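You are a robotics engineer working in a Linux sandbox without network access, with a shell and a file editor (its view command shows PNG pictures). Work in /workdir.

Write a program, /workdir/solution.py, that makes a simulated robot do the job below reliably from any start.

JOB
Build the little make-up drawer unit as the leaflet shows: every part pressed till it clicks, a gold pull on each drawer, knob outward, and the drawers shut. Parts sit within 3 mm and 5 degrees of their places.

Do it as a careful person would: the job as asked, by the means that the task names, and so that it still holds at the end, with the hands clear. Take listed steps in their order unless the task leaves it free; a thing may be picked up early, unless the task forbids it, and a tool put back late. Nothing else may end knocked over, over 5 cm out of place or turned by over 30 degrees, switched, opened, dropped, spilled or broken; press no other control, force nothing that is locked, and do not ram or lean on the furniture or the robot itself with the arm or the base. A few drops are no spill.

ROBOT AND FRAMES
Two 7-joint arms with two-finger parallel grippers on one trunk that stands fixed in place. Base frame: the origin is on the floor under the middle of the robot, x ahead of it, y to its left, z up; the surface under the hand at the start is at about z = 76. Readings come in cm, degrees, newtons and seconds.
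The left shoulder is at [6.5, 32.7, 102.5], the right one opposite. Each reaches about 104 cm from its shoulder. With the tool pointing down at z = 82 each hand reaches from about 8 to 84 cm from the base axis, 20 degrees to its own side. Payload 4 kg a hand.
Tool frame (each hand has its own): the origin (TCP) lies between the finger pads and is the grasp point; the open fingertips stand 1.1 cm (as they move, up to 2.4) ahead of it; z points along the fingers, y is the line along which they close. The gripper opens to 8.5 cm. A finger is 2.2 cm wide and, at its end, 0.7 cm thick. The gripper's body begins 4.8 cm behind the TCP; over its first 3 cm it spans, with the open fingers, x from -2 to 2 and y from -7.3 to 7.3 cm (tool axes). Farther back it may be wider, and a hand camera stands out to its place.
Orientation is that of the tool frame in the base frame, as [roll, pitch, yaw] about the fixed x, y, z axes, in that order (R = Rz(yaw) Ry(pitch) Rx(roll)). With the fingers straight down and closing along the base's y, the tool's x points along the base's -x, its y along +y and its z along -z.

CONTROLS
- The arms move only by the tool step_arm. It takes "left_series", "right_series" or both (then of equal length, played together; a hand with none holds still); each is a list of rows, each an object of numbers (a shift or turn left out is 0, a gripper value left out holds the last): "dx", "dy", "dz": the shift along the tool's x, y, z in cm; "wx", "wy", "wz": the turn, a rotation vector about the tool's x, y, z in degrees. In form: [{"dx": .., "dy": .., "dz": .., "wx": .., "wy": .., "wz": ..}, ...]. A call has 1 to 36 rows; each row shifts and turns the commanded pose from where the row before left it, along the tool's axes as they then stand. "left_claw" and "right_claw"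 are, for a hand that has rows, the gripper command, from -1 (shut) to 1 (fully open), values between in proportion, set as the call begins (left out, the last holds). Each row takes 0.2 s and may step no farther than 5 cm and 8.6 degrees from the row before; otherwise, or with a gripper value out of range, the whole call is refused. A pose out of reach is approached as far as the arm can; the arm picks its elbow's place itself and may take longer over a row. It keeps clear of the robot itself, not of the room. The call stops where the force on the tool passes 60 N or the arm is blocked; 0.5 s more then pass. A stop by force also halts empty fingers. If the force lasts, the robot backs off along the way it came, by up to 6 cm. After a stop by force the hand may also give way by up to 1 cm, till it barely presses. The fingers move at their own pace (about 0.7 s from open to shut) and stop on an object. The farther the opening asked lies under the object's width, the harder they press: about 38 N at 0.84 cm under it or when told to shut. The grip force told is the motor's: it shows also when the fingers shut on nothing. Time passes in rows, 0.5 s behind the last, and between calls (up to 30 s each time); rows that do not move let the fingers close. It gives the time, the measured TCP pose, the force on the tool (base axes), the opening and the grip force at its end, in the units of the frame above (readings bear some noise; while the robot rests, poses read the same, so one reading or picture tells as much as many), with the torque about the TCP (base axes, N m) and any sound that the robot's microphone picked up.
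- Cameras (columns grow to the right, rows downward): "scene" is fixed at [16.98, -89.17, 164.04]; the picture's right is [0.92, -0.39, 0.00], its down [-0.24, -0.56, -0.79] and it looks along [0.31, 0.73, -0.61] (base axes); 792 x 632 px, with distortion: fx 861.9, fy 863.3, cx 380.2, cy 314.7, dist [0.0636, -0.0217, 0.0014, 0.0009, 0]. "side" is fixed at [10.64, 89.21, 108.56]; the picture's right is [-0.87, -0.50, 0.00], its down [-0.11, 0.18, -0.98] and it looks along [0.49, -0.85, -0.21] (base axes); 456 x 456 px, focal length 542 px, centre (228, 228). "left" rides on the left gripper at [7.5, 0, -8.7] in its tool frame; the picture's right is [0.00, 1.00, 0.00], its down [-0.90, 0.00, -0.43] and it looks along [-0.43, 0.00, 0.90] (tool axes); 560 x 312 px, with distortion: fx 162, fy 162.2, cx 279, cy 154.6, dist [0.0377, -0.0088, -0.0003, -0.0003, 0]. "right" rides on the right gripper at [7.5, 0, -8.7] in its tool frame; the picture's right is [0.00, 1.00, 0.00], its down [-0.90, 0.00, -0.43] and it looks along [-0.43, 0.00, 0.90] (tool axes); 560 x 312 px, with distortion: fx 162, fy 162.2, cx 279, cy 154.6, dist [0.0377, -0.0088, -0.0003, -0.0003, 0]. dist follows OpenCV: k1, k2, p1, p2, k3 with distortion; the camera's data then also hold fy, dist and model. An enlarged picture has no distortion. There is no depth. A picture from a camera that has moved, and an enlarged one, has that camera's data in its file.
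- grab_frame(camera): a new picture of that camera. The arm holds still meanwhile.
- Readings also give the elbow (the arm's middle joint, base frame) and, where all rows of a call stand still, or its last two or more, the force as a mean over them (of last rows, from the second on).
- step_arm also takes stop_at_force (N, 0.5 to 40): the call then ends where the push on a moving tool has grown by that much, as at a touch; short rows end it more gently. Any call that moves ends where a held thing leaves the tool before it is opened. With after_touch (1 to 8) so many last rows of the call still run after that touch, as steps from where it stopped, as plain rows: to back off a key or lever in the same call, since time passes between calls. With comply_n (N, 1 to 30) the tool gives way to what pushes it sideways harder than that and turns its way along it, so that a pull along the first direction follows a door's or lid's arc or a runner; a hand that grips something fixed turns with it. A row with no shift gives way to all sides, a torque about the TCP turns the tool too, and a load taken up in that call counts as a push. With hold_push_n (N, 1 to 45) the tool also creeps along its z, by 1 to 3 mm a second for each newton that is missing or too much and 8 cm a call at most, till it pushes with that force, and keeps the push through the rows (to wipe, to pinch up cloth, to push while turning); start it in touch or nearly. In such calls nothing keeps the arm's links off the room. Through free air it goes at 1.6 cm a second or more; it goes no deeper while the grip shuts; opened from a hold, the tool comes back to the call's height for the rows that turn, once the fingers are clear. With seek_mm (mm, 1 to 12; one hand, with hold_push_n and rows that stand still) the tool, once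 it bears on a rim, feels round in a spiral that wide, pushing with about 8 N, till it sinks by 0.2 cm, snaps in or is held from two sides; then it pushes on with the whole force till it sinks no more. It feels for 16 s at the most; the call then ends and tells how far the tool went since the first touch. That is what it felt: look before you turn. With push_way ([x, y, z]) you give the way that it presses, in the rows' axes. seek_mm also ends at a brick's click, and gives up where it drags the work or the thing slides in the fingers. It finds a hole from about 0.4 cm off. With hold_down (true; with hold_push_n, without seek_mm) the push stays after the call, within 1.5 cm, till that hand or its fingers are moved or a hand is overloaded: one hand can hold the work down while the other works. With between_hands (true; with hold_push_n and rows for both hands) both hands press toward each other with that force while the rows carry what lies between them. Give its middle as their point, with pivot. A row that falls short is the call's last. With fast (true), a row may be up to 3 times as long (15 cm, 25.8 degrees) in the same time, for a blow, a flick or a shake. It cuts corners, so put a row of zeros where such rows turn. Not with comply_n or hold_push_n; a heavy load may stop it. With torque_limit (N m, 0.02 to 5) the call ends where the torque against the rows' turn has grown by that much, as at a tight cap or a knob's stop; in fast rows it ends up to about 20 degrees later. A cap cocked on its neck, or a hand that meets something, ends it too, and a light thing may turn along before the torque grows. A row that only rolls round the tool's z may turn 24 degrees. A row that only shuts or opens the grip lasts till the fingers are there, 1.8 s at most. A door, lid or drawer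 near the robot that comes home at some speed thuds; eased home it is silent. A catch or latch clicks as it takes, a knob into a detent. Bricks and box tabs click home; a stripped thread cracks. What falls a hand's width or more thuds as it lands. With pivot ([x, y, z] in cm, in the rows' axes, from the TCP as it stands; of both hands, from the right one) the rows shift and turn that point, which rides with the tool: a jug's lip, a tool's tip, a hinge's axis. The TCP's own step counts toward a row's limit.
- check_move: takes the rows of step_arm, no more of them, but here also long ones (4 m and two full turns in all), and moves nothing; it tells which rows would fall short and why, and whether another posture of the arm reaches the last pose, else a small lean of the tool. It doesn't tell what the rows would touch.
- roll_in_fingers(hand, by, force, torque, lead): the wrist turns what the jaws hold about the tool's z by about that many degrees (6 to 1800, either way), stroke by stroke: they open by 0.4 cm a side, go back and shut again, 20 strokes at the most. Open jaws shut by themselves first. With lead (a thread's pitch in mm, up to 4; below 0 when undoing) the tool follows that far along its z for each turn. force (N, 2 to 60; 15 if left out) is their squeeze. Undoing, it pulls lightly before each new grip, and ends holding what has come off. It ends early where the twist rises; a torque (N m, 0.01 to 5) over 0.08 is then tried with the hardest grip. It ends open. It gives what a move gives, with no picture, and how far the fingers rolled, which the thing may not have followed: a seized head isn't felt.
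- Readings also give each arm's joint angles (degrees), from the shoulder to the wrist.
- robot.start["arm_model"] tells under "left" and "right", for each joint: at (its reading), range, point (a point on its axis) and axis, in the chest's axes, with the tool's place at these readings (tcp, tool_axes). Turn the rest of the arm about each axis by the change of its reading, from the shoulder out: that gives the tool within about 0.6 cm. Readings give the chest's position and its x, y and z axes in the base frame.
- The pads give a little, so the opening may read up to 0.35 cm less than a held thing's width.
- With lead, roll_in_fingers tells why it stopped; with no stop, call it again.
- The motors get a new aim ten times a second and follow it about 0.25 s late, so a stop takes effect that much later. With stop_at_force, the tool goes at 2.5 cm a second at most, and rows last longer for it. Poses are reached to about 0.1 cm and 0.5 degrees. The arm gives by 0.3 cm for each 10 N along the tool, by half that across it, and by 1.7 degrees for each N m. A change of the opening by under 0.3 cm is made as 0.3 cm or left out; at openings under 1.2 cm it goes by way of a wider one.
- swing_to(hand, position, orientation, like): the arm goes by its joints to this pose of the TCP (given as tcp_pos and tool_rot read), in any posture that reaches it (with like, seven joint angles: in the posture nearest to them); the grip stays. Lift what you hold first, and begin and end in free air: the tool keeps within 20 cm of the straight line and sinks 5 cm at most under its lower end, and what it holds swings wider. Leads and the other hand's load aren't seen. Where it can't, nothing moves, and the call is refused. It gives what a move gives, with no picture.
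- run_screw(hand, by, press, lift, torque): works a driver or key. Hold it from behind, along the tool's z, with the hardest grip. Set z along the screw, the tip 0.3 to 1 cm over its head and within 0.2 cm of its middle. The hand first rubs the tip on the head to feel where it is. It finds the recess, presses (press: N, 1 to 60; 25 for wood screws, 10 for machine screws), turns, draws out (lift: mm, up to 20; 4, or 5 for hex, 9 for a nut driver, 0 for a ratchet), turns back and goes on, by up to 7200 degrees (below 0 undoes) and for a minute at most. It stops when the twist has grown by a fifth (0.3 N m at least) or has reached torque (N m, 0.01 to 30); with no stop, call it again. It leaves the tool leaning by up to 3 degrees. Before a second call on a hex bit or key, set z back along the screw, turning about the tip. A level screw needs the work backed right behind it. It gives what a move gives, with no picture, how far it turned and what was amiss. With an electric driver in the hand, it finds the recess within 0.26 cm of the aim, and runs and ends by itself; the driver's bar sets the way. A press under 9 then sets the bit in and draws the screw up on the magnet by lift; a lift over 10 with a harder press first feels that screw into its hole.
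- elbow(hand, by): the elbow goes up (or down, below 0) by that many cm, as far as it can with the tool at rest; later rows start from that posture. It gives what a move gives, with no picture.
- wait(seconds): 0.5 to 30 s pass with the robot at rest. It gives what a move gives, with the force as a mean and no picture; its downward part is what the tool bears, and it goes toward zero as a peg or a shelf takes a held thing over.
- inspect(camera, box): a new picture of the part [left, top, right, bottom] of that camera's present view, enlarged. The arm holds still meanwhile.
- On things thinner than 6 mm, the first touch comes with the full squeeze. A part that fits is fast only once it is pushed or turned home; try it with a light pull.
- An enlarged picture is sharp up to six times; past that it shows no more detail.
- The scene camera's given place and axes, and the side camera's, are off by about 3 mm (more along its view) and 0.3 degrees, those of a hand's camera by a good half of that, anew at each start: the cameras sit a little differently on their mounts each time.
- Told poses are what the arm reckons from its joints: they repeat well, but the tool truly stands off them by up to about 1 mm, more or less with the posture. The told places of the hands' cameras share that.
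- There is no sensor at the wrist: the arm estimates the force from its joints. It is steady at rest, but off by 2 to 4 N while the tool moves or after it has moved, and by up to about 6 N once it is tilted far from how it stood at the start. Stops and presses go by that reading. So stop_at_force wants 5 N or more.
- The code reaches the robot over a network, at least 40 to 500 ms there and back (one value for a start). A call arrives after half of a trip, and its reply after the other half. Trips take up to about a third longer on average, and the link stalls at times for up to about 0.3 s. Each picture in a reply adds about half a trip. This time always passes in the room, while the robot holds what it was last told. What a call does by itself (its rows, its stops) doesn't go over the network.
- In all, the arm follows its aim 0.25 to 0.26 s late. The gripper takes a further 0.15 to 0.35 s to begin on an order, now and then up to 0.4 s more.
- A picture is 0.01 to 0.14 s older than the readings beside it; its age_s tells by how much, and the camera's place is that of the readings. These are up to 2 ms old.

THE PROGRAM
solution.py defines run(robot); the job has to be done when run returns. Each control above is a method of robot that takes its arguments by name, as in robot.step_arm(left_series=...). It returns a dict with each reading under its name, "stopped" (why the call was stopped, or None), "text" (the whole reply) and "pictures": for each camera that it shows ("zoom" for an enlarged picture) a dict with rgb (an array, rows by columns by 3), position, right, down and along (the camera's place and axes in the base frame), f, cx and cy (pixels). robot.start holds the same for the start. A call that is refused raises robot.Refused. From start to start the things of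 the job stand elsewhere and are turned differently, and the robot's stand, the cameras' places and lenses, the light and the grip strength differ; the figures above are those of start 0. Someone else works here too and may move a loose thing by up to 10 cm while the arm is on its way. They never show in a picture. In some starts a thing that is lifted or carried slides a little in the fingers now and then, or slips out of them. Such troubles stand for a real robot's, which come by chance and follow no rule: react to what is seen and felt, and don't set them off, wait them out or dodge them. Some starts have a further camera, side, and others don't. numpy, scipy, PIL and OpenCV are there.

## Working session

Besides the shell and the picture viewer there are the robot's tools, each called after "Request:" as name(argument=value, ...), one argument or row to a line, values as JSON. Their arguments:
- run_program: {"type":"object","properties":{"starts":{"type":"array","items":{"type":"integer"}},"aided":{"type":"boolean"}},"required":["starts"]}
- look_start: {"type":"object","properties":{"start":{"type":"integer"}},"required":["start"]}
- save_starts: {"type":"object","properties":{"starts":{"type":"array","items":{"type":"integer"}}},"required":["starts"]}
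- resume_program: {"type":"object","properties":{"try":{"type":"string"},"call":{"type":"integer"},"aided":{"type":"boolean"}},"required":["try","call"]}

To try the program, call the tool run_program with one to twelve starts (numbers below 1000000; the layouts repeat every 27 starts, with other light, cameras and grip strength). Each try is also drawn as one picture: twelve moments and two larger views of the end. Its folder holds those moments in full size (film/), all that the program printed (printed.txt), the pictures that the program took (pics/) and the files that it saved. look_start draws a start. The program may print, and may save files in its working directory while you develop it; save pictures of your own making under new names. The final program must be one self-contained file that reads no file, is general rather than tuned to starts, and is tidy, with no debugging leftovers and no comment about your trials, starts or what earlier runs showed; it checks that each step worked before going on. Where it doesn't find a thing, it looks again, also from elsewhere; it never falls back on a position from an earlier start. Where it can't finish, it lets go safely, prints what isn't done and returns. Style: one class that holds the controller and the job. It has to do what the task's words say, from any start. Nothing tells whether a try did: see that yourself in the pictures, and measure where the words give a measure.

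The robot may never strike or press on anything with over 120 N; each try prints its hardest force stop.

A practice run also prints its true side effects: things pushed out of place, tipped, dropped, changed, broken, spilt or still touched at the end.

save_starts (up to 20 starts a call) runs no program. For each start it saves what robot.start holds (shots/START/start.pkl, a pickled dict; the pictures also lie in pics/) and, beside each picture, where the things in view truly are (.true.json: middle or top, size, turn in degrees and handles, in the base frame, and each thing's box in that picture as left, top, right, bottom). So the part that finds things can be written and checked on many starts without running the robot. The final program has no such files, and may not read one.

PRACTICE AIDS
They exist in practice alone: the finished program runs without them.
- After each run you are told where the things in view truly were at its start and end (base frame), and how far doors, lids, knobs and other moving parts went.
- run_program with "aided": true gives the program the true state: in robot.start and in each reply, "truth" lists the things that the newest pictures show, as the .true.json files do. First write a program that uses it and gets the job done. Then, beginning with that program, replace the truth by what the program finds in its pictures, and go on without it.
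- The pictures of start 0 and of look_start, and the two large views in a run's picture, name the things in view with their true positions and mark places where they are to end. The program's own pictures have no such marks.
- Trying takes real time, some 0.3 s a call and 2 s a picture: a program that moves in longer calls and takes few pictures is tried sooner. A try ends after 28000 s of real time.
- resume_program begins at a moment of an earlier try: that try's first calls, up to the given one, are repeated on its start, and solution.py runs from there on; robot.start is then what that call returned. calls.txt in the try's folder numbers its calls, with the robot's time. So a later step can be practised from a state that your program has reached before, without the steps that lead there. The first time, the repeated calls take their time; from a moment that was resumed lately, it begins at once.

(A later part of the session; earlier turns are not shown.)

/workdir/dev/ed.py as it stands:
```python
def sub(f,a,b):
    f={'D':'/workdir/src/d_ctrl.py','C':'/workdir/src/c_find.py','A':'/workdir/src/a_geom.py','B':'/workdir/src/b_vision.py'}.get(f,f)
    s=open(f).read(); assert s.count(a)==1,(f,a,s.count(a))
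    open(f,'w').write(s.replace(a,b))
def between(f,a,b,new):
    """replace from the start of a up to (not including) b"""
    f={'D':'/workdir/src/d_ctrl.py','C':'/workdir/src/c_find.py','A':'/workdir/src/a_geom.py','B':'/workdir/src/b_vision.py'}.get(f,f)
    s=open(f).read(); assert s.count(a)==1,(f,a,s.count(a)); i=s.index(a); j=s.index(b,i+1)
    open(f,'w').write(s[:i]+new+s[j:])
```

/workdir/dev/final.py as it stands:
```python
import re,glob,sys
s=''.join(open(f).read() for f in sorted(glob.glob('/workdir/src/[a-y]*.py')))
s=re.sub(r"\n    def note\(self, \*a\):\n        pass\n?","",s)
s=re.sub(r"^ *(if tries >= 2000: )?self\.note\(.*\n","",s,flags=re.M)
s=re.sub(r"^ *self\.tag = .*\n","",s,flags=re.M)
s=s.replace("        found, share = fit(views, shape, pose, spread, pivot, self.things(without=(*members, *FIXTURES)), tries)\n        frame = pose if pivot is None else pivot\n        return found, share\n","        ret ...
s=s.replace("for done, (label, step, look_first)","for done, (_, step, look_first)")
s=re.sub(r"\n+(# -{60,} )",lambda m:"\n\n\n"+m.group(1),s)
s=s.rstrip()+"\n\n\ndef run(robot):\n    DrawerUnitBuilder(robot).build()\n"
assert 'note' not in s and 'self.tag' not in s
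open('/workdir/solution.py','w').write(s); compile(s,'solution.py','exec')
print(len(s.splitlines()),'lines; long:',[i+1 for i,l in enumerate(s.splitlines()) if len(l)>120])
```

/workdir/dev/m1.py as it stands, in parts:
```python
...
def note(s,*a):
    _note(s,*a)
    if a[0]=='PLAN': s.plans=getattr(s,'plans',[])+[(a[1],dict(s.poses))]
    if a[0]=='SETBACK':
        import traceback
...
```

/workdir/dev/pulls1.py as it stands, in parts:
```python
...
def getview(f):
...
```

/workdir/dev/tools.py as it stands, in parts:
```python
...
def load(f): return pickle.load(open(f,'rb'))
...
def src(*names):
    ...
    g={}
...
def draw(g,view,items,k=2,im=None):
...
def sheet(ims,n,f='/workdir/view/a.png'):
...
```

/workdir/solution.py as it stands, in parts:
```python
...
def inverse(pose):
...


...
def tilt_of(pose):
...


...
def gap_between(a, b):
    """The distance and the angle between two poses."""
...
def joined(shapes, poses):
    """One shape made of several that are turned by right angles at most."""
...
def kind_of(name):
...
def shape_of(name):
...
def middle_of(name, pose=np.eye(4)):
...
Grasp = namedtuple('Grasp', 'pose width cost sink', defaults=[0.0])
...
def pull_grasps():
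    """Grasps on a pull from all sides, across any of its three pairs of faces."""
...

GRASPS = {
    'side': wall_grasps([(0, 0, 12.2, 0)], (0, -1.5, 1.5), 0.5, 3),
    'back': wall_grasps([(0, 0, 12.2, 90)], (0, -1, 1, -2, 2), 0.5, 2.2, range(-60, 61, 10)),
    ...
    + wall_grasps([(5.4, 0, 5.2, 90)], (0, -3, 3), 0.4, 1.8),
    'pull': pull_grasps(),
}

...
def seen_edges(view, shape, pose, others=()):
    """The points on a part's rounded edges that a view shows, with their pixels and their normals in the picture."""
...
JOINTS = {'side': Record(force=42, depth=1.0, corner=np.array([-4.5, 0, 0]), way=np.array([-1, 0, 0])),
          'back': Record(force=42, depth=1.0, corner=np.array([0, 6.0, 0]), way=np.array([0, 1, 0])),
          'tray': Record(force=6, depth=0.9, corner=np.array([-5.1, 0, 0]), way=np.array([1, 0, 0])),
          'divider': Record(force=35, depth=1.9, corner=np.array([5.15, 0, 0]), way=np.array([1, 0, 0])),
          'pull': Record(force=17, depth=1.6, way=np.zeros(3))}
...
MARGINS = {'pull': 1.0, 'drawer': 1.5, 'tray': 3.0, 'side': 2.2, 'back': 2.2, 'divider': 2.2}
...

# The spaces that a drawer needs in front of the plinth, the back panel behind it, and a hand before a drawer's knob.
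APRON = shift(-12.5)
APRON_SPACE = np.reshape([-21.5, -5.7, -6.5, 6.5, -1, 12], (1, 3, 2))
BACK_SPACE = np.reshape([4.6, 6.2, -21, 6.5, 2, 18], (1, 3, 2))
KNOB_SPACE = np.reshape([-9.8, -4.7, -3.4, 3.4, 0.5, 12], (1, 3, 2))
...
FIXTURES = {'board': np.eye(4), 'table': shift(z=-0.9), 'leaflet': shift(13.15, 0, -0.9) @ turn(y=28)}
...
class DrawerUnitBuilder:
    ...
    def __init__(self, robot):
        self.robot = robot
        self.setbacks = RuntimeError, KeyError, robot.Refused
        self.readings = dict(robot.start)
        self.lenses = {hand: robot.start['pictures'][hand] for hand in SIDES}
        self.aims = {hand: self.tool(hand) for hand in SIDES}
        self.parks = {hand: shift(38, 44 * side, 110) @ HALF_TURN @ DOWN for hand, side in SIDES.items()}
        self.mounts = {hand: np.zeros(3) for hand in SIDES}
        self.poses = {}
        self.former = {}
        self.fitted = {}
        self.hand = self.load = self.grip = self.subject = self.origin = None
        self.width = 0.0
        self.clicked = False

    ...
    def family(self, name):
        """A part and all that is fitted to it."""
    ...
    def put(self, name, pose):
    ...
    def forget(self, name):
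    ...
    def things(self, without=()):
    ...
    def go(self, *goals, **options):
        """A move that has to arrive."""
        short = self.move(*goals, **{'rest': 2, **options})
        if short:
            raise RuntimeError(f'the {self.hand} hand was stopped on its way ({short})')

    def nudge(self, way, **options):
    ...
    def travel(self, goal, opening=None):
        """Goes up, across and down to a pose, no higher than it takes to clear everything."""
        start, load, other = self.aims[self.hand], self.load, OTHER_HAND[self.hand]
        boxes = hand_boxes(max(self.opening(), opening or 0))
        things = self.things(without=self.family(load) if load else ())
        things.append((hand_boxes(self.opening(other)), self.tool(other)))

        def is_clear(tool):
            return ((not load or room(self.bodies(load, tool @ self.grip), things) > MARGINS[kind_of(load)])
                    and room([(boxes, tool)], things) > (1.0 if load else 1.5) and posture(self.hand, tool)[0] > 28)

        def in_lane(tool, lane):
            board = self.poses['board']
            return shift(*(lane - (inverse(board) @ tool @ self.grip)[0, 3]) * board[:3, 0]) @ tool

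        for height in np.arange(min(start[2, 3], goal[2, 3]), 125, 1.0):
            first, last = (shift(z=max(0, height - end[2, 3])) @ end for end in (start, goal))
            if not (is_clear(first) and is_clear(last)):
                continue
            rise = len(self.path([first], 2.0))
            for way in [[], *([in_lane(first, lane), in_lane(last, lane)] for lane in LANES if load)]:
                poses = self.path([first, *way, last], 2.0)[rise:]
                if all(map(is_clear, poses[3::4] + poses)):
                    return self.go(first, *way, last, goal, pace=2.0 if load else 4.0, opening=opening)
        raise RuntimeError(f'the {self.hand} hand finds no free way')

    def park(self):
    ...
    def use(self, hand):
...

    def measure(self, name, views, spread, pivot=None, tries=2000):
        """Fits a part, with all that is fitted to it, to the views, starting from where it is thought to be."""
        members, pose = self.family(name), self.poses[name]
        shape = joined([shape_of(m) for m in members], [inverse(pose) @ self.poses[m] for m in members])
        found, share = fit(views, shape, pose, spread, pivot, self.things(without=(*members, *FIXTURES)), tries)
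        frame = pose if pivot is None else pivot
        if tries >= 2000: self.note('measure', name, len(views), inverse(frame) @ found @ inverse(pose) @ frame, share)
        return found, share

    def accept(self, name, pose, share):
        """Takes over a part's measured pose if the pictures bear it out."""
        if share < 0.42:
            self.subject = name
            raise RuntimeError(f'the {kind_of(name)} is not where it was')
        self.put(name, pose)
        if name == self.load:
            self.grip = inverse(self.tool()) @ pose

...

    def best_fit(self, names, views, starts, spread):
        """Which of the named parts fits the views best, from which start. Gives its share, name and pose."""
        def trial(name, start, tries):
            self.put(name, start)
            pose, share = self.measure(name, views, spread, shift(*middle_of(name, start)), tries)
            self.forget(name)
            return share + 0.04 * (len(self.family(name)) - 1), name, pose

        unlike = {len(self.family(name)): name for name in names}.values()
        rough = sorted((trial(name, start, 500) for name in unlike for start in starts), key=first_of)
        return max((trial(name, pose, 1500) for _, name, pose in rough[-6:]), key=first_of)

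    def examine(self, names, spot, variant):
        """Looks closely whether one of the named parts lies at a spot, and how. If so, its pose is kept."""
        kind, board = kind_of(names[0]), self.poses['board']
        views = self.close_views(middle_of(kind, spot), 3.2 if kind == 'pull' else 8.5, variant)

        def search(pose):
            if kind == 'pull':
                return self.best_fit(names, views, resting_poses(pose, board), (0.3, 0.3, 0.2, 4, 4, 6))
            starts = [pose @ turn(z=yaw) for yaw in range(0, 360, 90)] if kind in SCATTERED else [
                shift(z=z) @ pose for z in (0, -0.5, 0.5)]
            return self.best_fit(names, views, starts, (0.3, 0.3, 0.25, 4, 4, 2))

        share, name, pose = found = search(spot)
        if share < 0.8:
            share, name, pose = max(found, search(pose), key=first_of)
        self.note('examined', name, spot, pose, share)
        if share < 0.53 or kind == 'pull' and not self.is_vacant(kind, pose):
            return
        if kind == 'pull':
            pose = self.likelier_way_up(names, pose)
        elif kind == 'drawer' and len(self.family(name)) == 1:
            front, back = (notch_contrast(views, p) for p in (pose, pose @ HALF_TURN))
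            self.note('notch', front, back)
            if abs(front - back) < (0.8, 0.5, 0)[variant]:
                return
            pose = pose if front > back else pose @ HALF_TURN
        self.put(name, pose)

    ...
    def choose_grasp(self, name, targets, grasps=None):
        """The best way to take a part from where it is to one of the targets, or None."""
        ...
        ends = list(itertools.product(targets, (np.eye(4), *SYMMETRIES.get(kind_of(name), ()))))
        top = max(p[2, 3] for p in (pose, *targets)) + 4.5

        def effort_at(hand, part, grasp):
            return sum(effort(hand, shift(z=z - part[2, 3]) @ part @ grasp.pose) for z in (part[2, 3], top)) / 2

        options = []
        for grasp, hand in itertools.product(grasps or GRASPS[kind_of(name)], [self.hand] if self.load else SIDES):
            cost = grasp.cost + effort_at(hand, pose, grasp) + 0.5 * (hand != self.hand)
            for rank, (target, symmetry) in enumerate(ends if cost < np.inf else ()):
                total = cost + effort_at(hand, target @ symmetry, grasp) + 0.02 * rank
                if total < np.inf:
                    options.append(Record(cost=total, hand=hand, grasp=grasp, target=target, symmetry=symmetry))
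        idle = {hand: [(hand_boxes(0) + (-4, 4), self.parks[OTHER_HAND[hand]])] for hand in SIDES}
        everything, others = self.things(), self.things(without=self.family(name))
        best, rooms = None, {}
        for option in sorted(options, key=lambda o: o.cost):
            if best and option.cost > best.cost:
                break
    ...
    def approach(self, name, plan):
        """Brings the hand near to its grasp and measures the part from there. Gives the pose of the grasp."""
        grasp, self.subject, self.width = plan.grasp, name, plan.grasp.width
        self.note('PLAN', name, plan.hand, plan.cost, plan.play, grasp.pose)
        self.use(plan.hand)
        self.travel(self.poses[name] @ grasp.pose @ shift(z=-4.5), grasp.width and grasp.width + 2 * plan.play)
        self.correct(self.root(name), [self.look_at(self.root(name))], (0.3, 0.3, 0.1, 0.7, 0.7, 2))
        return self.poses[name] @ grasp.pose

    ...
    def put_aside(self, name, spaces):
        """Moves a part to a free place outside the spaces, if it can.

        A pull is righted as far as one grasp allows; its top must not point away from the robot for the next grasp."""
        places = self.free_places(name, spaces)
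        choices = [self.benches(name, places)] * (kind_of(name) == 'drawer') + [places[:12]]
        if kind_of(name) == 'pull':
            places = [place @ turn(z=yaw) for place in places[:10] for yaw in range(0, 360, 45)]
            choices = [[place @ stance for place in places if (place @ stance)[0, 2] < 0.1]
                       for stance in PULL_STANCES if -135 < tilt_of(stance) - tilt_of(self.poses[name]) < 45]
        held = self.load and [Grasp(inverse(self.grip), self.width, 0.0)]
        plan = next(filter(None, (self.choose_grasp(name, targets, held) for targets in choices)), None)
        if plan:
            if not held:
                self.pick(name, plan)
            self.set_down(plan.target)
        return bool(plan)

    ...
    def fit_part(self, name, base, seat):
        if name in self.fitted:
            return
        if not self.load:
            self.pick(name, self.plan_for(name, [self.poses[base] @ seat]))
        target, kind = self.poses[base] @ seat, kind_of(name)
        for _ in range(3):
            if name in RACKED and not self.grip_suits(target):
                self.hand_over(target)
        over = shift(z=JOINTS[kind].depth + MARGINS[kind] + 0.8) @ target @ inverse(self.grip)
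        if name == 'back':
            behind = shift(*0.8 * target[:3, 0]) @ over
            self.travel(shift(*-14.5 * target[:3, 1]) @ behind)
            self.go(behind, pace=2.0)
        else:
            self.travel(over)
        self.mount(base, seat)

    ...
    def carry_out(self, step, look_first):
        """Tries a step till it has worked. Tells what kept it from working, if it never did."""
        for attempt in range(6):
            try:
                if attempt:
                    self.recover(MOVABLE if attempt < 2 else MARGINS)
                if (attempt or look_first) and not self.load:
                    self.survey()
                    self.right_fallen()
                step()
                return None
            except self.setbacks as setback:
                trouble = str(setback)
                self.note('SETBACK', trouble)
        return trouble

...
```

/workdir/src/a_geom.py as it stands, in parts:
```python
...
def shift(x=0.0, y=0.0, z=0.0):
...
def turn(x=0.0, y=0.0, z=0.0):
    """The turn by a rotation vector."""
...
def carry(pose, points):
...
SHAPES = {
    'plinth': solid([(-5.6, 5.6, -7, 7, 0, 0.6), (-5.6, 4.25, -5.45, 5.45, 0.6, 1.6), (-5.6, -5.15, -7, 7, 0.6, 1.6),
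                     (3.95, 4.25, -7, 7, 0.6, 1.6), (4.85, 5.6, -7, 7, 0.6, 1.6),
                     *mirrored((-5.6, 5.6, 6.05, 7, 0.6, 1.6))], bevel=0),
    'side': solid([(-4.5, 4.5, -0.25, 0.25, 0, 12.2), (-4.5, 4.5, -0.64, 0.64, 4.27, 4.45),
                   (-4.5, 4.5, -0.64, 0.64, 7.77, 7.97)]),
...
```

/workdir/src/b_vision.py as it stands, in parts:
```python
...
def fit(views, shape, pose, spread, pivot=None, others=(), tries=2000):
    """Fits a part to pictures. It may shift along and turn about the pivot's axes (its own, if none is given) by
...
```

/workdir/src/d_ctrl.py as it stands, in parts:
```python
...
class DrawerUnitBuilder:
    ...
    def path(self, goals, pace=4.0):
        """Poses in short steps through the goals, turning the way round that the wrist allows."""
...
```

```bash
cd /workdir && cat > dev/pulls2.py <<'EOF'
import sys; sys.path.insert(0,'/workdir/dev')
from tools import *
g=src('a'); S=g['SHAPES']['pull']; carry=g['carry']
np.set_printoptions(precision=2,suppress=True,linewidth=200)
C=load('/tmp/pulls0.pkl')+load('/tmp/pulls1.pkl')
def right(p,t):
    tilt=g['tilt_of'](p); tilt=min(tilt,180-tilt); tt=min(t['tilt'],180-t['tilt'])
    h=np.ptp(carry(p,S.corners)[:,2]); th=np.diff(t['foot_top_z'])[0]
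    ok=abs(tilt-tt)<12 and np.linalg.norm((p[:3,3]-t['centre'])[:2])<0.42
    if tt<8: 
        yaw=np.degrees(np.arctan2(p[1,0],p[0,0])); ok&=abs((yaw-t['yaw']-90+90)%180-90)<12
    return ok
def evalu(name,score,thr=0.53,verbose=False):
    bad=[];miss=0;fp=0;marg=[]
    for c in C:
        order=np.argsort([-score(*r,c) for r in c['rough']])[:6]
        F=list(c['fine'].values())
        best=max(F,key=lambda r:score(*r,c))
        if c['truth'] is None: fp+=best[1]>thr; continue
        if best[1]<thr: miss+=1
        elif not right(best[0],c['truth']): bad.append((c,best))
    print(name,'wrong',len(bad),'missed',miss,'false',fp,'of',sum(c['truth'] is not None for c in C),sum(c['truth'] is None for c in C))
    if verbose:
        for c,b in bad:
            t=c['truth']; good=[r for r in c['fine'].values() if right(r[0],t)]
            print('  ',c['d'][5:],c['idx'],t['centre'],t['yaw'],t['tilt'],t['foot_top_z'],'| got',b[0][:3,3],'x',b[0][:3,0],'tilt',round(g['tilt_of'](b[0])),round(float(b[1]),2),b[2],'| good',[(round(float(r[1]),2),r[2]) for r in good[:1]])
evalu('share',lambda p,s,n,c:s,verbose=True)
for k in (0.3,0.4,0.45,.5):
  for e in (0.5,1):
    evalu(f'(s-{k})*n^{e}',lambda p,s,n,c:(s-k)*n**e,verbose=(k,e)==(0.4,.5))
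EOF
python3 dev/pulls2.py
```

```text
share wrong 23 missed 3 false 0 of 273 105
   015_start16 [164, 165] [50.1, -11.9, 79.1] 90.0 177 [78.2, 79.9] | got [ 49.79 -11.85  78.51] x [ 0.12 -0.03 -0.99] tilt 83 0.82 193 | good [(0.56, 232)]
   016_start11 [103, 104] [72.1, 31.3, 77.7] -89.0 0 [76.9, 78.5] | got [71.61 31.18 78.06] x [ 0.14 -0.03 -0.99] tilt 82 0.63 121 | good []
   016_start21 [108, 109] [67.0, 3.1, 80.7] -88.0 0 [79.9, 81.5] | got [67.1   2.66 77.97] x [0.99 0.03 0.1 ] tilt 87 0.8 76 | good []
   016_start21 [120, 121] [67.0, 3.1, 80.7] -88.0 0 [79.9, 81.5] | got [67.69  3.01 77.49] x [0.14 0.99 0.02] tilt 2 0.7 47 | good []
   016_start21 [132, 133] [67.0, 3.1, 80.7] -88.0 0 [79.9, 81.5] | got [67.92  2.58 77.53] x [1.   0.03 0.03] tilt 2 0.86 16 | good []
   016_start21 [144, 145] [67.0, 3.1, 80.7] -88.0 0 [79.9, 81.5] | got [67.12  2.7  77.95] x [0.99 0.03 0.11] tilt 90 0.72 57 | good []
   016_start21 [156, 157] [67.0, 3.1, 80.7] -88.0 0 [79.9, 81.5] | got [67.63  3.37 77.81] x [ 0.02  0.02 -1.  ] tilt 89 0.7 55 | good []
   016_start21 [168, 169] [67.0, 3.1, 80.7] -88.0 0 [79.9, 81.5] | got [67.93  2.82 77.52] x [-1.   -0.03 -0.03] tilt 2 0.68 19 | good []
   016_start21 [180, 181] [67.0, 3.1, 80.7] -88.0 0 [79.9, 81.5] | got [67.12  2.68 77.96] x [0.99 0.02 0.11] tilt 89 0.77 77 | good []
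   016_start21 [192, 193] [67.0, 3.1, 80.7] -88.0 0 [79.9, 81.5] | got [67.73  3.05 77.52] x [0.11 0.99 0.  ] tilt 1 0.69 45 | good []
   016_start21 [204, 205] [67.0, 3.1, 80.7] -88.0 0 [79.9, 81.5] | got [68.    2.83 77.52] x [-0.12 -0.99 -0.  ] tilt 2 0.89 19 | good []
   016_start21 [216, 217] [67.0, 3.1, 80.7] -88.0 0 [79.9, 81.5] | got [66.84  2.29 77.96] x [-0.03  1.   -0.02] tilt 84 0.82 136 | good []
   016_start21 [228, 229] [67.0, 3.1, 80.7] -88.0 0 [79.9, 81.5] | got [67.72  3.3  77.53] x [0.1 1.  0. ] tilt 1 0.64 52 | good []
   016_start21 [240, 241] [67.0, 3.1, 80.7] -88.0 0 [79.9, 81.5] | got [67.65  2.29 77.85] x [ 0.03  0.02 -1.  ] tilt 88 0.75 49 | good []
   018_start30 [28, 29] [62.7, 30.7, 77.7] -113.0 0 [76.9, 78.5] | got [62.6  30.86 77.37] x [ 0.08 -0.07 -0.99] tilt 96 0.81 175 | good [(0.71, 337)]
   018_start36 [28, 29] [54.2, 27.0, 77.7] 153.0 0 [76.9, 78.5] | got [54.42 27.3  77.31] x [ 0.   -0.14 -0.99] tilt 97 0.74 208 | good [(0.73, 349)]
   024_start74 [162, 163] [61.8, 25.6, 77.7] -134.0 180 [76.9, 78.5] | got [61.97 25.35 77.48] x [ 0.02 -0.07 -1.  ] tilt 94 0.69 216 | good [(0.68, 348)]
   015_start16 [155, 156] [48.2, 14.2, 79.1] 88.0 177 [78.2, 79.9] | got [47.91 14.37 77.12] x [ 0.11  0.02 -0.99] tilt 84 0.76 142 | good []
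   016_start2 [26, 27] [55.2, 31.1, 77.7] 12.0 0 [76.9, 78.5] | got [54.6  31.01 77.51] x [ 0.09 -0.04 -1.  ] tilt 85 0.72 150 | good [(0.68, 349)]
   020_start31 [28, 29] [64.3, 25.4, 77.7] -88.0 0 [76.9, 78.5] | got [63.87 25.23 77.57] x [ 0.1  -0.1  -0.99] tilt 85 0.57 207 | good []
   024_start73 [150, 151] [59.4, 15.0, 77.7] 135.0 0 [76.9, 78.5] | got [59.49 15.24 77.55] x [-0.04 -0.06 -1.  ] tilt 94 0.71 167 | good [(0.64, 285)]
   024_start74 [28, 29] [61.6, 25.2, 77.7] -114.0 0 [76.9, 78.5] | got [61.36 25.36 77.32] x [ 0.09 -0.07 -0.99] tilt 96 0.74 121 | good [(0.62, 285)]
   024_start74 [155, 156] [62.2, 16.3, 77.7] -135.0 180 [76.9, 78.5] | got [62.37 16.07 77.54] x [ 0.   -0.08 -1.  ] tilt 93 0.69 216 | good [(0.67, 334)]
(s-0.3)*n^0.5 wrong 16 missed 3 false 0 of 273 105
(s-0.3)*n^1 wrong 14 missed 5 false 0 of 273 105
(s-0.4)*n^0.5 wrong 16 missed 3 false 0 of 273 105
   015_start16 [164, 165] [50.1, -11.9, 79.1] 90.0 177 [78.2, 79.9] | got [ 49.79 -11.85  78.51] x [ 0.12 -0.03 -0.99] tilt 83 0.82 193 | good [(0.56, 232)]
   016_start11 [103, 104] [72.1, 31.3, 77.7] -89.0 0 [76.9, 78.5] | got [71.61 31.18 78.06] x [ 0.14 -0.03 -0.99] tilt 82 0.63 121 | good []
   016_start21 [108, 109] [67.0, 3.1, 80.7] -88.0 0 [79.9, 81.5] | got [66.85  2.23 77.95] x [-0.04  1.    0.01] tilt 84 0.77 95 | good []
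   016_start21 [120, 121] [67.0, 3.1, 80.7] -88.0 0 [79.9, 81.5] | got [67.69  3.01 77.49] x [0.14 0.99 0.02] tilt 2 0.7 47 | good []
   016_start21 [132, 133] [67.0, 3.1, 80.7] -88.0 0 [79.9, 81.5] | got [67.65  2.54 77.79] x [ 0.03  0.01 -1.  ] tilt 88 0.71 45 | good []
   016_start21 [144, 145] [67.0, 3.1, 80.7] -88.0 0 [79.9, 81.5] | got [66.87  2.24 77.78] x [ 0.1  -0.01 -0.99] tilt 84 0.72 126 | good []
   016_start21 [156, 157] [67.0, 3.1, 80.7] -88.0 0 [79.9, 81.5] | got [67.63  3.37 77.81] x [ 0.02  0.02 -1.  ] tilt 89 0.7 55 | good []
   016_start21 [168, 169] [67.0, 3.1, 80.7] -88.0 0 [79.9, 81.5] | got [67.77  2.95 77.52] x [ 0.11 -0.99  0.  ] tilt 2 0.64 45 | good []
   016_start21 [180, 181] [67.0, 3.1, 80.7] -88.0 0 [79.9, 81.5] | got [66.84  2.95 77.91] x [-0.11  0.01  0.99] tilt 96 0.73 157 | good []
   016_start21 [192, 193] [67.0, 3.1, 80.7] -88.0 0 [79.9, 81.5] | got [67.63  3.6  77.89] x [-0.    1.   -0.02] tilt 89 0.65 59 | good []
   016_start21 [204, 205] [67.0, 3.1, 80.7] -88.0 0 [79.9, 81.5] | got [68.    2.83 77.52] x [-0.12 -0.99 -0.  ] tilt 2 0.89 19 | good []
   016_start21 [216, 217] [67.0, 3.1, 80.7] -88.0 0 [79.9, 81.5] | got [66.84  2.29 77.96] x [-0.03  1.   -0.02] tilt 84 0.82 136 | good []
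   016_start21 [228, 229] [67.0, 3.1, 80.7] -88.0 0 [79.9, 81.5] | got [67.72  3.3  77.53] x [0.1 1.  0. ] tilt 1 0.64 52 | good []
   016_start21 [240, 241] [67.0, 3.1, 80.7] -88.0 0 [79.9, 81.5] | got [67.65  2.29 77.85] x [ 0.03  0.02 -1.  ] tilt 88 0.75 49 | good []
   015_start16 [155, 156] [48.2, 14.2, 79.1] 88.0 177 [78.2, 79.9] | got [47.92 14.03 76.99] x [ 0.11  0.03 -0.99] tilt 84 0.73 168 | good []
   020_start31 [28, 29] [64.3, 25.4, 77.7] -88.0 0 [76.9, 78.5] | got [63.87 25.23 77.57] x [ 0.1  -0.1  -0.99] tilt 85 0.57 207 | good []
(s-0.4)*n^1 wrong 16 missed 3 false 0 of 273 105
(s-0.45)*n^0.5 wrong 16 missed 3 false 0 of 273 105
(s-0.45)*n^1 wrong 16 missed 3 false 0 of 273 105
(s-0.5)*n^0.5 wrong 17 missed 3 false 0 of 273 105
(s-0.5)*n^1 wrong 16 missed 3 false 0 of 273 105
```

```bash
cd /workdir && cat > /tmp/q.py <<'EOF'
exec(open('dev/pulls2.py').read().split("evalu('share'")[0])
C=[c for c in C if c['truth'] and c['truth']['centre'][2]<78.6]
rows=[]
for c in C:
    t=c['truth']; F=list(c['fine'].values()); sc=lambda r:(r[1]-.33)*r[2]
    good=[r for r in F if right(r[0],t)]; bad=[r for r in F if not right(r[0],t)]
    a=max(good,key=sc) if good else None; b=max(bad,key=sc) if bad else None
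    if a is None or 10<t['tilt']<170 or (b and sc(b)>0.8*sc(a)):
        low=lambda r:round(float(carry(r[0],S.corners)[:,2].min()-c['board'][2,3]),2)
        print(c['d'][5:],c['idx'],t['tilt'],t['foot_top_z'],a and (round(float(a[1]),2),a[2],round(sc(a)),low(a)),b and (round(float(b[1]),2),b[2],round(sc(b)),low(b),round(g['tilt_of'](b[0]))))
EOF
python3 /tmp/q.py
```

```text
015_start1 [24, 25] 27 [75.9, 78.8] (0.74, 338, 140, -0.81) (0.48, 333, 50, -0.88, 107)
015_start16 [28, 29] 90 [76.0, 78.1] (0.75, 252, 106, -0.96) (0.56, 271, 62, -1.11, 82)
016_start11 [103, 104] 0 [76.9, 78.5] None (0.48, 318, 49, -0.55, 96)
016_start11 [163, 164] 0 [76.9, 78.5] None (0.5, 270, 45, -0.12, 83)
016_start11 [175, 176] 0 [76.9, 78.5] None (0.45, 212, 26, -0.35, 88)
016_start11 [187, 188] 0 [76.9, 78.5] None (0.47, 309, 44, -0.37, 82)
016_start3 [24, 25] 32 [75.9, 79.0] (0.71, 335, 129, -1.04) (0.43, 310, 30, -0.69, 110)
017_start14 [24, 25] 28 [75.9, 78.8] (0.74, 342, 139, -1.33) (0.37, 304, 12, -0.82, 74)
017_start24 [28, 29] 90 [76.0, 78.1] (0.71, 318, 121, -0.97) None
018_start28 [24, 25] 27 [75.9, 78.8] (0.67, 321, 111, -1.02) (0.43, 334, 33, -0.76, 108)
018_start30 [24, 25] 32 [75.9, 79.0] (0.74, 337, 138, -0.73) (0.5, 265, 46, -1.08, 106)
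019_start1 [24, 25] 27 [75.9, 78.8] (0.76, 321, 138, -0.97) (0.42, 289, 26, -0.75, 107)
019_start12 [28, 29] 90 [76.0, 78.4] (0.7, 293, 109, -0.98) None
019_start15 [157, 158] 90 [76.9, 79.3] (0.73, 269, 109, 0.12) (0.46, 321, 42, 0.03, 89)
019_start16 [28, 29] 90 [76.0, 78.1] (0.76, 185, 80, -0.96) None
020_start32 [28, 29] 30 [76.0, 78.4] (0.75, 313, 131, -0.92) (0.6, 318, 85, -0.85, 90)
023_start32 [28, 29] 30 [76.0, 78.4] (0.77, 313, 139, -0.89) (0.56, 318, 74, -0.8, 90)
023_start39 [28, 29] 90 [76.0, 78.4] (0.6, 328, 89, -0.96) (0.33, 287, 1, -1.3, 7)
024_start24 [28, 29] 90 [76.0, 78.1] (0.63, 317, 96, -0.94) None
024_start73 [159, 160] 90 [76.9, 79.0] (0.67, 318, 109, -0.07) (0.41, 269, 23, -0.27, 9)
024_start80 [28, 29] 29 [76.0, 78.4] (0.68, 329, 115, -0.96) (0.45, 286, 34, -0.72, 7)
015_start1 [76, 77] 27 [75.9, 78.8] (0.78, 338, 151, -0.87) (0.45, 294, 35, -0.7, 105)
015_start12 [28, 29] 90 [76.0, 78.4] (0.71, 331, 125, -0.94) (0.45, 252, 31, -1.03, 85)
015_start16 [113, 114] 90 [76.0, 78.1] (0.67, 252, 85, -0.92) None
016_start11 [24, 25] 33 [75.9, 78.6] (0.71, 339, 130, -1.13) (0.47, 309, 44, -0.93, 101)
016_start11 [28, 29] 90 [76.0, 78.4] (0.75, 333, 140, -1.03) (0.43, 333, 33, -1.08, 90)
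016_start11 [117, 118] 90 [76.0, 78.4] (0.76, 332, 143, -0.93) (0.52, 252, 47, -0.71, 90)
016_start16 [28, 29] 90 [76.0, 78.1] (0.71, 252, 96, -1.0) None
016_start5 [26, 27] 30 [76.0, 78.4] (0.77, 313, 139, -0.91) (0.55, 319, 70, -0.54, 117)
017_start11 [24, 25] 33 [75.9, 78.6] (0.75, 339, 141, -1.12) (0.41, 334, 27, -1.14, 63)
017_start11 [28, 29] 90 [76.0, 78.4] (0.69, 333, 120, -1.0) (0.35, 261, 6, -1.32, 89)
017_start18 [28, 29] 47 [75.9, 78.9] (0.77, 335, 147, -1.12) (0.45, 313, 37, -0.98, 65)
017_start3 [24, 25] 32 [75.9, 79.0] (0.69, 335, 121, -1.14) (0.46, 310, 42, -1.26, 106)
018_start32 [26, 27] 30 [76.0, 78.4] (0.77, 310, 135, -0.86) (0.6, 318, 85, -0.89, 90)
019_start13 [24, 25] 29 [75.9, 78.6] (0.71, 340, 128, -1.16) (0.45, 303, 36, -1.16, 91)
019_start15 [24, 25] 32 [75.9, 78.8] (0.71, 309, 118, -0.94) (0.53, 267, 54, -1.15, 120)
019_start15 [173, 174] 90 [76.9, 79.3] (0.77, 312, 136, 0.11) None
019_start24 [28, 29] 90 [76.0, 78.1] (0.71, 256, 97, -1.09) None
019_start5 [26, 27] 30 [76.0, 78.4] (0.81, 310, 148, -0.87) (0.6, 252, 68, -0.91, 90)
020_start28 [24, 25] 27 [75.9, 78.8] (0.74, 337, 137, -1.13) (0.45, 310, 37, -0.86, 108)
020_start31 [28, 29] 0 [76.9, 78.5] None (0.57, 207, 50, -0.6, 85)
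023_start38 [24, 25] 33 [75.9, 78.6] (0.71, 338, 130, -1.03) (0.44, 310, 34, -0.71, 100)
023_start38 [28, 29] 90 [76.0, 78.4] (0.71, 332, 126, -0.89) None
023_start40 [24, 25] 29 [75.9, 78.6] (0.74, 340, 139, -1.06) (0.43, 331, 34, -0.75, 113)
023_start41 [26, 27] 28 [75.9, 78.8] (0.64, 342, 105, -0.87) (0.46, 312, 41, -0.83, 81)
024_start71 [24, 25] 38 [75.8, 79.1] (0.72, 329, 128, -1.26) (0.35, 275, 6, -0.79, 109)
024_start80 [140, 141] 28 [76.0, 78.4] (0.73, 329, 130, -0.98) (0.46, 297, 40, -0.75, 92)
```

```bash
cd /workdir && cat > /tmp/q.py <<'EOF'
exec(open('dev/pulls1.py').read().split("cases=[]")[0])
np.set_printoptions(precision=2,suppress=True,linewidth=200)
C=load('/tmp/pulls0.pkl')+load('/tmp/pulls1.pkl'); ims=[]
for c in C:
    if (c['d'][5:],c['idx'][0]) in (('016_start11',103),('020_start31',28)):
        V=[getview(f"{c['d']}/v{i:03d}.pkl") for i in c['idx']]; t=c['truth']
        p,s=fit(V,SHAPES['pull'],shift(*t['centre'])@turn(z=t['yaw']+90),(.2,.2,.2,2,2,2)); print(c['spot'],t['centre'],p[:3,3],s)
        for v in V:
            for it in ([],[(SHAPES['pull'],p,(0,255,0))]):
                im=draw(g,v,it,k=1); h,w=im.shape[:2]; ims.append(im[h//2-130:h//2+130,w//2-150:w//2+150])
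sheet(ims,4)
EOF
python3 /tmp/q.py
```

```text
[71.2 30.4 77.7] [72.1, 31.3, 77.7] [72.   31.35 77.73] 0.7981834
[63.2  25.   77.71] [64.3, 25.4, 77.7] [64.21 25.37 77.62] 0.77596235
```

View /workdir/view/a.png

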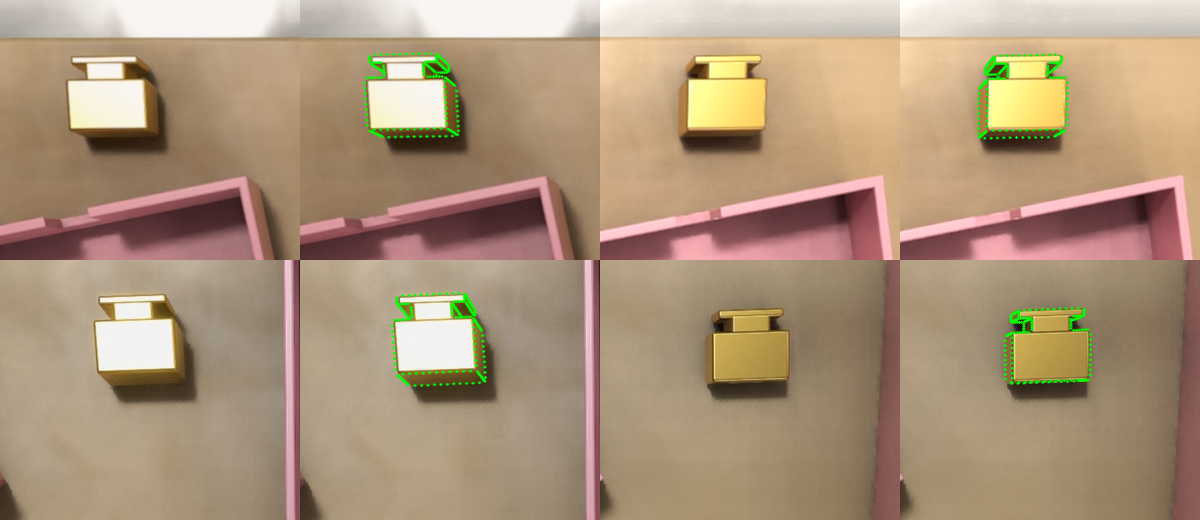

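```bash
cd /workdir && cat dev/mock.py dev/mock_all.sh dev/m1.py; cat > /tmp/p.py <<'EOF'
import sys; sys.path.insert(0,'/workdir/dev')
from ed import *
between('D',"    def measure(self, name, views","    def accept(",'''    def model(self, name):
        """The shape of a part with all that is fitted to it, and the things that may hide it."""
        members, frame = self.family(name), inverse(self.poses[name])
        return (joined([shape_of(m) for m in members], [frame @ self.poses[m] for m in members]),
                self.things(without=(*members, *FIXTURES)))

    def measure(self, name, views, spread, pivot=None, tries=2000):
        """Fits a part to the views, starting from where it is thought to be."""
        (shape, others), pose = self.model(name), self.poses[name]
        found, share = fit(views, shape, pose, spread, pivot, others, tries)
        frame = pose if pivot is None else pivot
        if tries >= 2000: self.note('measure', name, len(views), inverse(frame) @ found @ inverse(pose) @ frame, share)
        return found, share

''')
between('D',"    def best_fit(","    def examine(",'''    def best_fit(self, names, views, starts, spread):
        """Which of the named parts explains the most edges in the views, and in which pose: merit, share, name, pose."""
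        def trial(name, start, tries):
            self.put(name, start)
            shape, others = self.model(name)
            self.forget(name)
            pose, share = fit(views, shape, start, spread, shift(*middle_of(name, start)), others, tries)
            return (share - 0.45) * sum(len(seen_edges(v, shape, pose, others)[0]) for v in views), share, name, pose

        unlike = {len(self.family(name)): name for name in names}.values()
        rough = sorted((trial(name, start, 500) for name in unlike for start in starts), key=first_of)
        return max((trial(name, pose, 1500) for *_, name, pose in rough[-6:]), key=first_of)

''')
sub('D',"""        share, name, pose = found = search(spot)
        if share < 0.8:
            share, name, pose = max(found, search(pose), key=first_of)
""","""        _, share, name, pose = found = search(spot)
        if share < 0.8:
            _, share, name, pose = max(found, search(pose), key=first_of)
""")
sub('A',"GRASPS = {\n","PULL_GRASPS = pull_grasps()\nGRASPS = {\n")
sub('A',"    'pull': pull_grasps(),\n","    'pull': [grasp for grasp in PULL_GRASPS if tilt_of(grasp.pose) > 149],\n")
sub('D',"""        held = self.load and [Grasp(inverse(self.grip), self.width, 0.0)]
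        plan = next(filter(None, (self.choose_grasp(name, targets, held) for targets in choices)), None)
        if plan:
            if not held:
""","""        grasps = [Grasp(inverse(self.grip), self.width, 0.0)] if self.load else kind_of(name) == 'pull' and PULL_GRASPS
        plan = next(filter(None, (self.choose_grasp(name, targets, grasps) for targets in choices)), None)
        if plan:
            if not self.load:
""")
sub('D',"""        over = shift(z=JOINTS[kind].depth + MARGINS[kind] + 0.8) @ target @ inverse(self.grip)
        if name == 'back':
            behind = shift(*0.8 * target[:3, 0]) @ over
            self.travel(shift(*-14.5 * target[:3, 1]) @ behind)
            self.go(behind, pace=2.0)
        else:
            self.travel(over)
""","""        if name == 'back':
            self.travel(target @ shift(y=-14.5) @ BEHIND @ inverse(self.grip))
            self.go(target @ BEHIND @ inverse(self.grip), pace=2.0)
        else:
            self.travel(shift(z=JOINTS[kind].depth + MARGINS[kind] + 0.8) @ target @ inverse(self.grip))
""")
sub('D',"""# The spaces that a drawer""","""# The back panel is brought in sideways behind the side panels, leaning forward so as to stay within reach.
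BEHIND = shift(0.9, 0, 12.2) @ turn(y=-10) @ shift(z=-8.2)

# The spaces that a drawer""")
sub('D',"BACK_SPACE = np.reshape([4.6, 6.2,","BACK_SPACE = np.reshape([4.6, 7.6,")
sub('D',"range(6):\n            try","range(10):\n            try")
# remember awkward grasps
sub('D',"""        self.fitted = {}
""","""        self.fitted = {}
        self.awkward = []
""")
sub('D',"self.subject = self.origin = None","self.subject = self.origin = self.chosen = None")
sub('D',"""            raise RuntimeError(f'the {self.hand} hand was stopped on its way ({short})')
""","""            self.balk(f'was stopped on its way ({short})')

    def balk(self, trouble):
        \"\"\"Gives up a move, and marks the grasp that led to it as one to be avoided.\"\"\"
        self.awkward += [(self.hand, self.chosen)] * (self.chosen is not None)
        raise RuntimeError(f'the {self.hand} hand {trouble}')
""")
sub('D',"        raise RuntimeError(f'the {self.hand} hand finds no free way')\n","        self.balk('finds no free way')\n")
sub('D',"""            cost = grasp.cost + effort_at(hand, pose, grasp) + 0.5 * (hand != self.hand)
""","""            cost = grasp.cost + effort_at(hand, pose, grasp) + 0.5 * (hand != self.hand)
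            cost += 4 * sum(h == hand and gap_between(tool, pose @ grasp.pose)[1] < 25 for h, tool in self.awkward)
""")
sub('D',"""        self.use(plan.hand)
        self.travel(self.poses[name] @ grasp.pose @ shift(z=-4.5), grasp""","""        self.use(plan.hand)
        self.chosen = self.poses[name] @ grasp.pose
        self.travel(self.chosen @ shift(z=-4.5), grasp""")
sub('D',"""        for attempt in range(10):
""","""        self.awkward, self.chosen = [], None
        for attempt in range(10):
""")
EOF
python3 /tmp/p.py; sed -i "s/found, share = fit(views, shape, pose, spread, pivot, self.things(without=(\*members, \*FIXTURES)), tries)/found, share = fit(views, shape, pose, spread, pivot, others, tries)/; s/return fit(views, shape, pose, spread, pivot, self.things(without=(\*members, \*FIXTURES)), tries)/return fit(views, shape, pose, spread, pivot, others, tries)/" dev/final.py; python3 dev/final.py; grep -n -A4 'def measure(' solution.py
```

```text
"""kinematic mock with blank pictures: python3 mock.py START"""
import sys,os,pickle,runpy,time,numpy as np
sys.path.insert(0,'/workdir/dev')
from tools import things,src
from scipy.spatial.transform import Rotation as Ro
g=src('a'); globals().update({k:v for k,v in g.items() if not k.startswith('__')})
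class Robot:
    class Refused(Exception): pass
    def __init__(s,n):
        s.start=pickle.load(open(f'/workdir/shots/{n}/start.pkl','rb')); s.truth=things(n)
        if not any('plinth' in t['name'] for t in s.truth):
            b=[t for t in s.truth if 'back panel' in t['name']][0]['centre']
            s.truth.append(dict(name='cream plinth',centre=[b[0]-1.7,b[1]+19.5,77.7],yaw=-90,tilt=0))
        s.start['truth']=s.truth; s.t=0; s.P={}; s.w={}; s.tw={}
        for h in SIDES:
            s.P[h]=shift(*s.start[h+'_tcp_pos']); s.P[h][:3,:3]=Ro.from_euler('xyz',s.start[h+'_tool_rot'],degrees=True).as_matrix(); s.w[h]=8.5; s.tw[h]=posture(h,s.P[h])[2]
    def reply(s,**k):
        r=dict(time=round(s.t,1),text='',stopped=None,pictures={},truth=s.truth)
        for h in SIDES:
            r.update({h+'_tcp_pos':s.P[h][:3,3].round(2).tolist(),h+'_tool_rot':Ro.from_matrix(s.P[h][:3,:3]).as_euler('xyz',degrees=True).round(1).tolist(),h+'_width':s.w[h],h+'_ft_force':[0,0,0],h+'_joint angles':[-5,15,-25,95,5,70,-SIDES[h]*s.tw[h]]})
        r.update(k); return r
    def step_arm(s,**k):
        for h in SIDES:
            rows=k.get(h+'_series')
            if not rows: continue
            assert len(rows)<=36
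            if h+'_claw' in k:
                w=(k[h+'_claw']+1)*4.25; f=sys._getframe(); s.w[h]=w
                while f and f.f_code.co_name!='take': f=f.f_back
                if f and w<.01: s.w[h]=f.f_locals['plan'].grasp.width
            for r in rows:
                d=[r[a] for a in('dx','dy','dz')]; w=[r[a] for a in('wx','wy','wz')]
                assert np.linalg.norm(d)<=5 and np.linalg.norm(w)<=8.6,(d,w)
                s.P[h]=s.P[h]@shift(*d)@turn(*w); s.t+=.2
                st,bend,tw=posture(h,s.P[h]); s.tw[h]+=wrap(tw-s.tw[h])
                if st>73.3 or abs(s.tw[h])>165 or bend>118 or bend<12:
                    if s.t>getattr(s,'last',-99)+20: print('posture!',h,round(s.t),np.round([st,bend,s.tw[h]]))
                    s.last=s.t
        s.t+=.5; return s.reply(text='heard: snap')
    def swing_to(s,hand,position,orientation,like):
        s.P[hand]=shift(*position); s.P[hand][:3,:3]=Ro.from_euler('xyz',orientation,degrees=True).as_matrix(); s.tw[hand]=posture(hand,s.P[hand])[2]; return s.reply()
    def inspect(s,camera,box):
        P=s.P[camera]; A=CAMERA_AXES@P[:3,:3].T; k=560/(box[2]-box[0])
        return s.reply(pictures={'zoom':dict(rgb=np.zeros((312,560,3),np.uint8),position=carry(P,CAMERA_MOUNT),right=A[0],down=A[1],along=A[2],f=162*k,cx=(279-box[0])*k,cy=(154.6-box[1])*k)})
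D=os.environ.get('MOCKDIR','/tmp/mock'); os.makedirs(D,exist_ok=True); os.chdir(D)
for n in sys.argv[1:]:
    os.environ['START']=n; r=Robot(int(n)); t=time.time(); G={}; exec(compile(open('/workdir/solution.py').read(),'solution.py','exec'),G); G['fit']=lambda v,s,p,*a,**k:(p,1.0); r.G=G; G['run'](r); print('start',n,'done',round(r.t),round(time.time()-t,1))
    os.system("grep -h -A42 -E 'Traceback' log.txt | tail -3 | grep -v SystemError | grep Error; grep -E 'PLAN|SETBACK' log.txt | sed -E 's/PLAN (.)[a-z]+ ?([0-9]?) (.)[a-z]+ ([0-9.]+).*/\\1\\2\\3:\\4/' | tr '\\n' ' '; echo")
#!/bin/bash
cd /workdir; bash dev/mk.sh dev/m1.py
(MOCKDIR=/tmp/mock1 python3 -u dev/mock.py $1 > /tmp/m1.txt 2>&1) & (MOCKDIR=/tmp/mock2 python3 -u dev/mock.py $2 > /tmp/m2.txt 2>&1); wait; cat /tmp/m1.txt /tmp/m2.txt | cut -c1-330

import os
def stub_survey(b):
    if 'board' not in b.poses:
        T=b.truth; bd=[t for t in T if 'kit board' in t['name']][0]['centre']; board=shift(bd[0],bd[1],76.9)
        b.poses.update({name: board @ place for name, place in {**FIXTURES, **RACKED}.items()})
        b.poses.update({'rack ' + name: b.poses[name] @ turn(z=90 * (name == 'back')) for name in RACKED})
        b.parks = {hand: board @ shift(-24, 38 * side, 29) @ turn(x=-20 * side) @ turn(z=70 * side - 180) @ DOWN for hand, side in SIDES.items()}
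        cnt={}
        for t in T:
            k={'pink drawer':'drawer','gold drawer pull':'pull','cream top tray':'tray','cream plinth':'plinth'}.get(t['name'])
            if not k: continue
            cnt[k]=cnt.get(k,0)+1; n=k if k in('tray','plinth') else f'{k} {cnt[k]}'
            x,y,z=t['centre']; p=shift(x,y,76.9+0.8*(k=='pull'))@turn(z=t['yaw']+90)
            if k=='pull' and t['tilt']>5:
                ax=np.cross((0,0,1),unit(way_out(p,board))); p=shift(x,y,z)@turn(*t['tilt']*ax)@turn(z=t['yaw']+90)
            elif k=='pull' and os.environ.get('FLIP'): p=p@OVER
            b.poses[n]=p
    for n in list(b.former): b.put(n,b.former.pop(n))
def main(b):
    b.survey=lambda: stub_survey(b)
    b.build()
_note=Dev.note
def note(s,*a):
    _note(s,*a)
    if a[0]=='PLAN': s.plans=getattr(s,'plans',[])+[(a[1],dict(s.poses))]
    if a[0]=='SETBACK':
        import traceback
        _pk.dump(s.plans+[('fail',dict(s.poses))],open('/tmp/fail_%s.pkl'%os.environ.get('START'),'wb'))
        print(' < '.join(f.name+':'+f.line[:40] for f in traceback.extract_tb(__import__('sys').exc_info()[2])[::-1])); raise SystemError
Dev.note=note
1665 lines; long: [559, 613, 861, 1057, 1119, 1239, 1459]
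963:    def measure(self, name, views, spread, pivot=None, tries=2000):
964-        """Fits a part to the views, starting from where it is thought to be."""
965-        (shape, others), pose = self.model(name), self.poses[name]
966-        return fit(views, shape, pose, spread, pivot, others, tries)
967-
```

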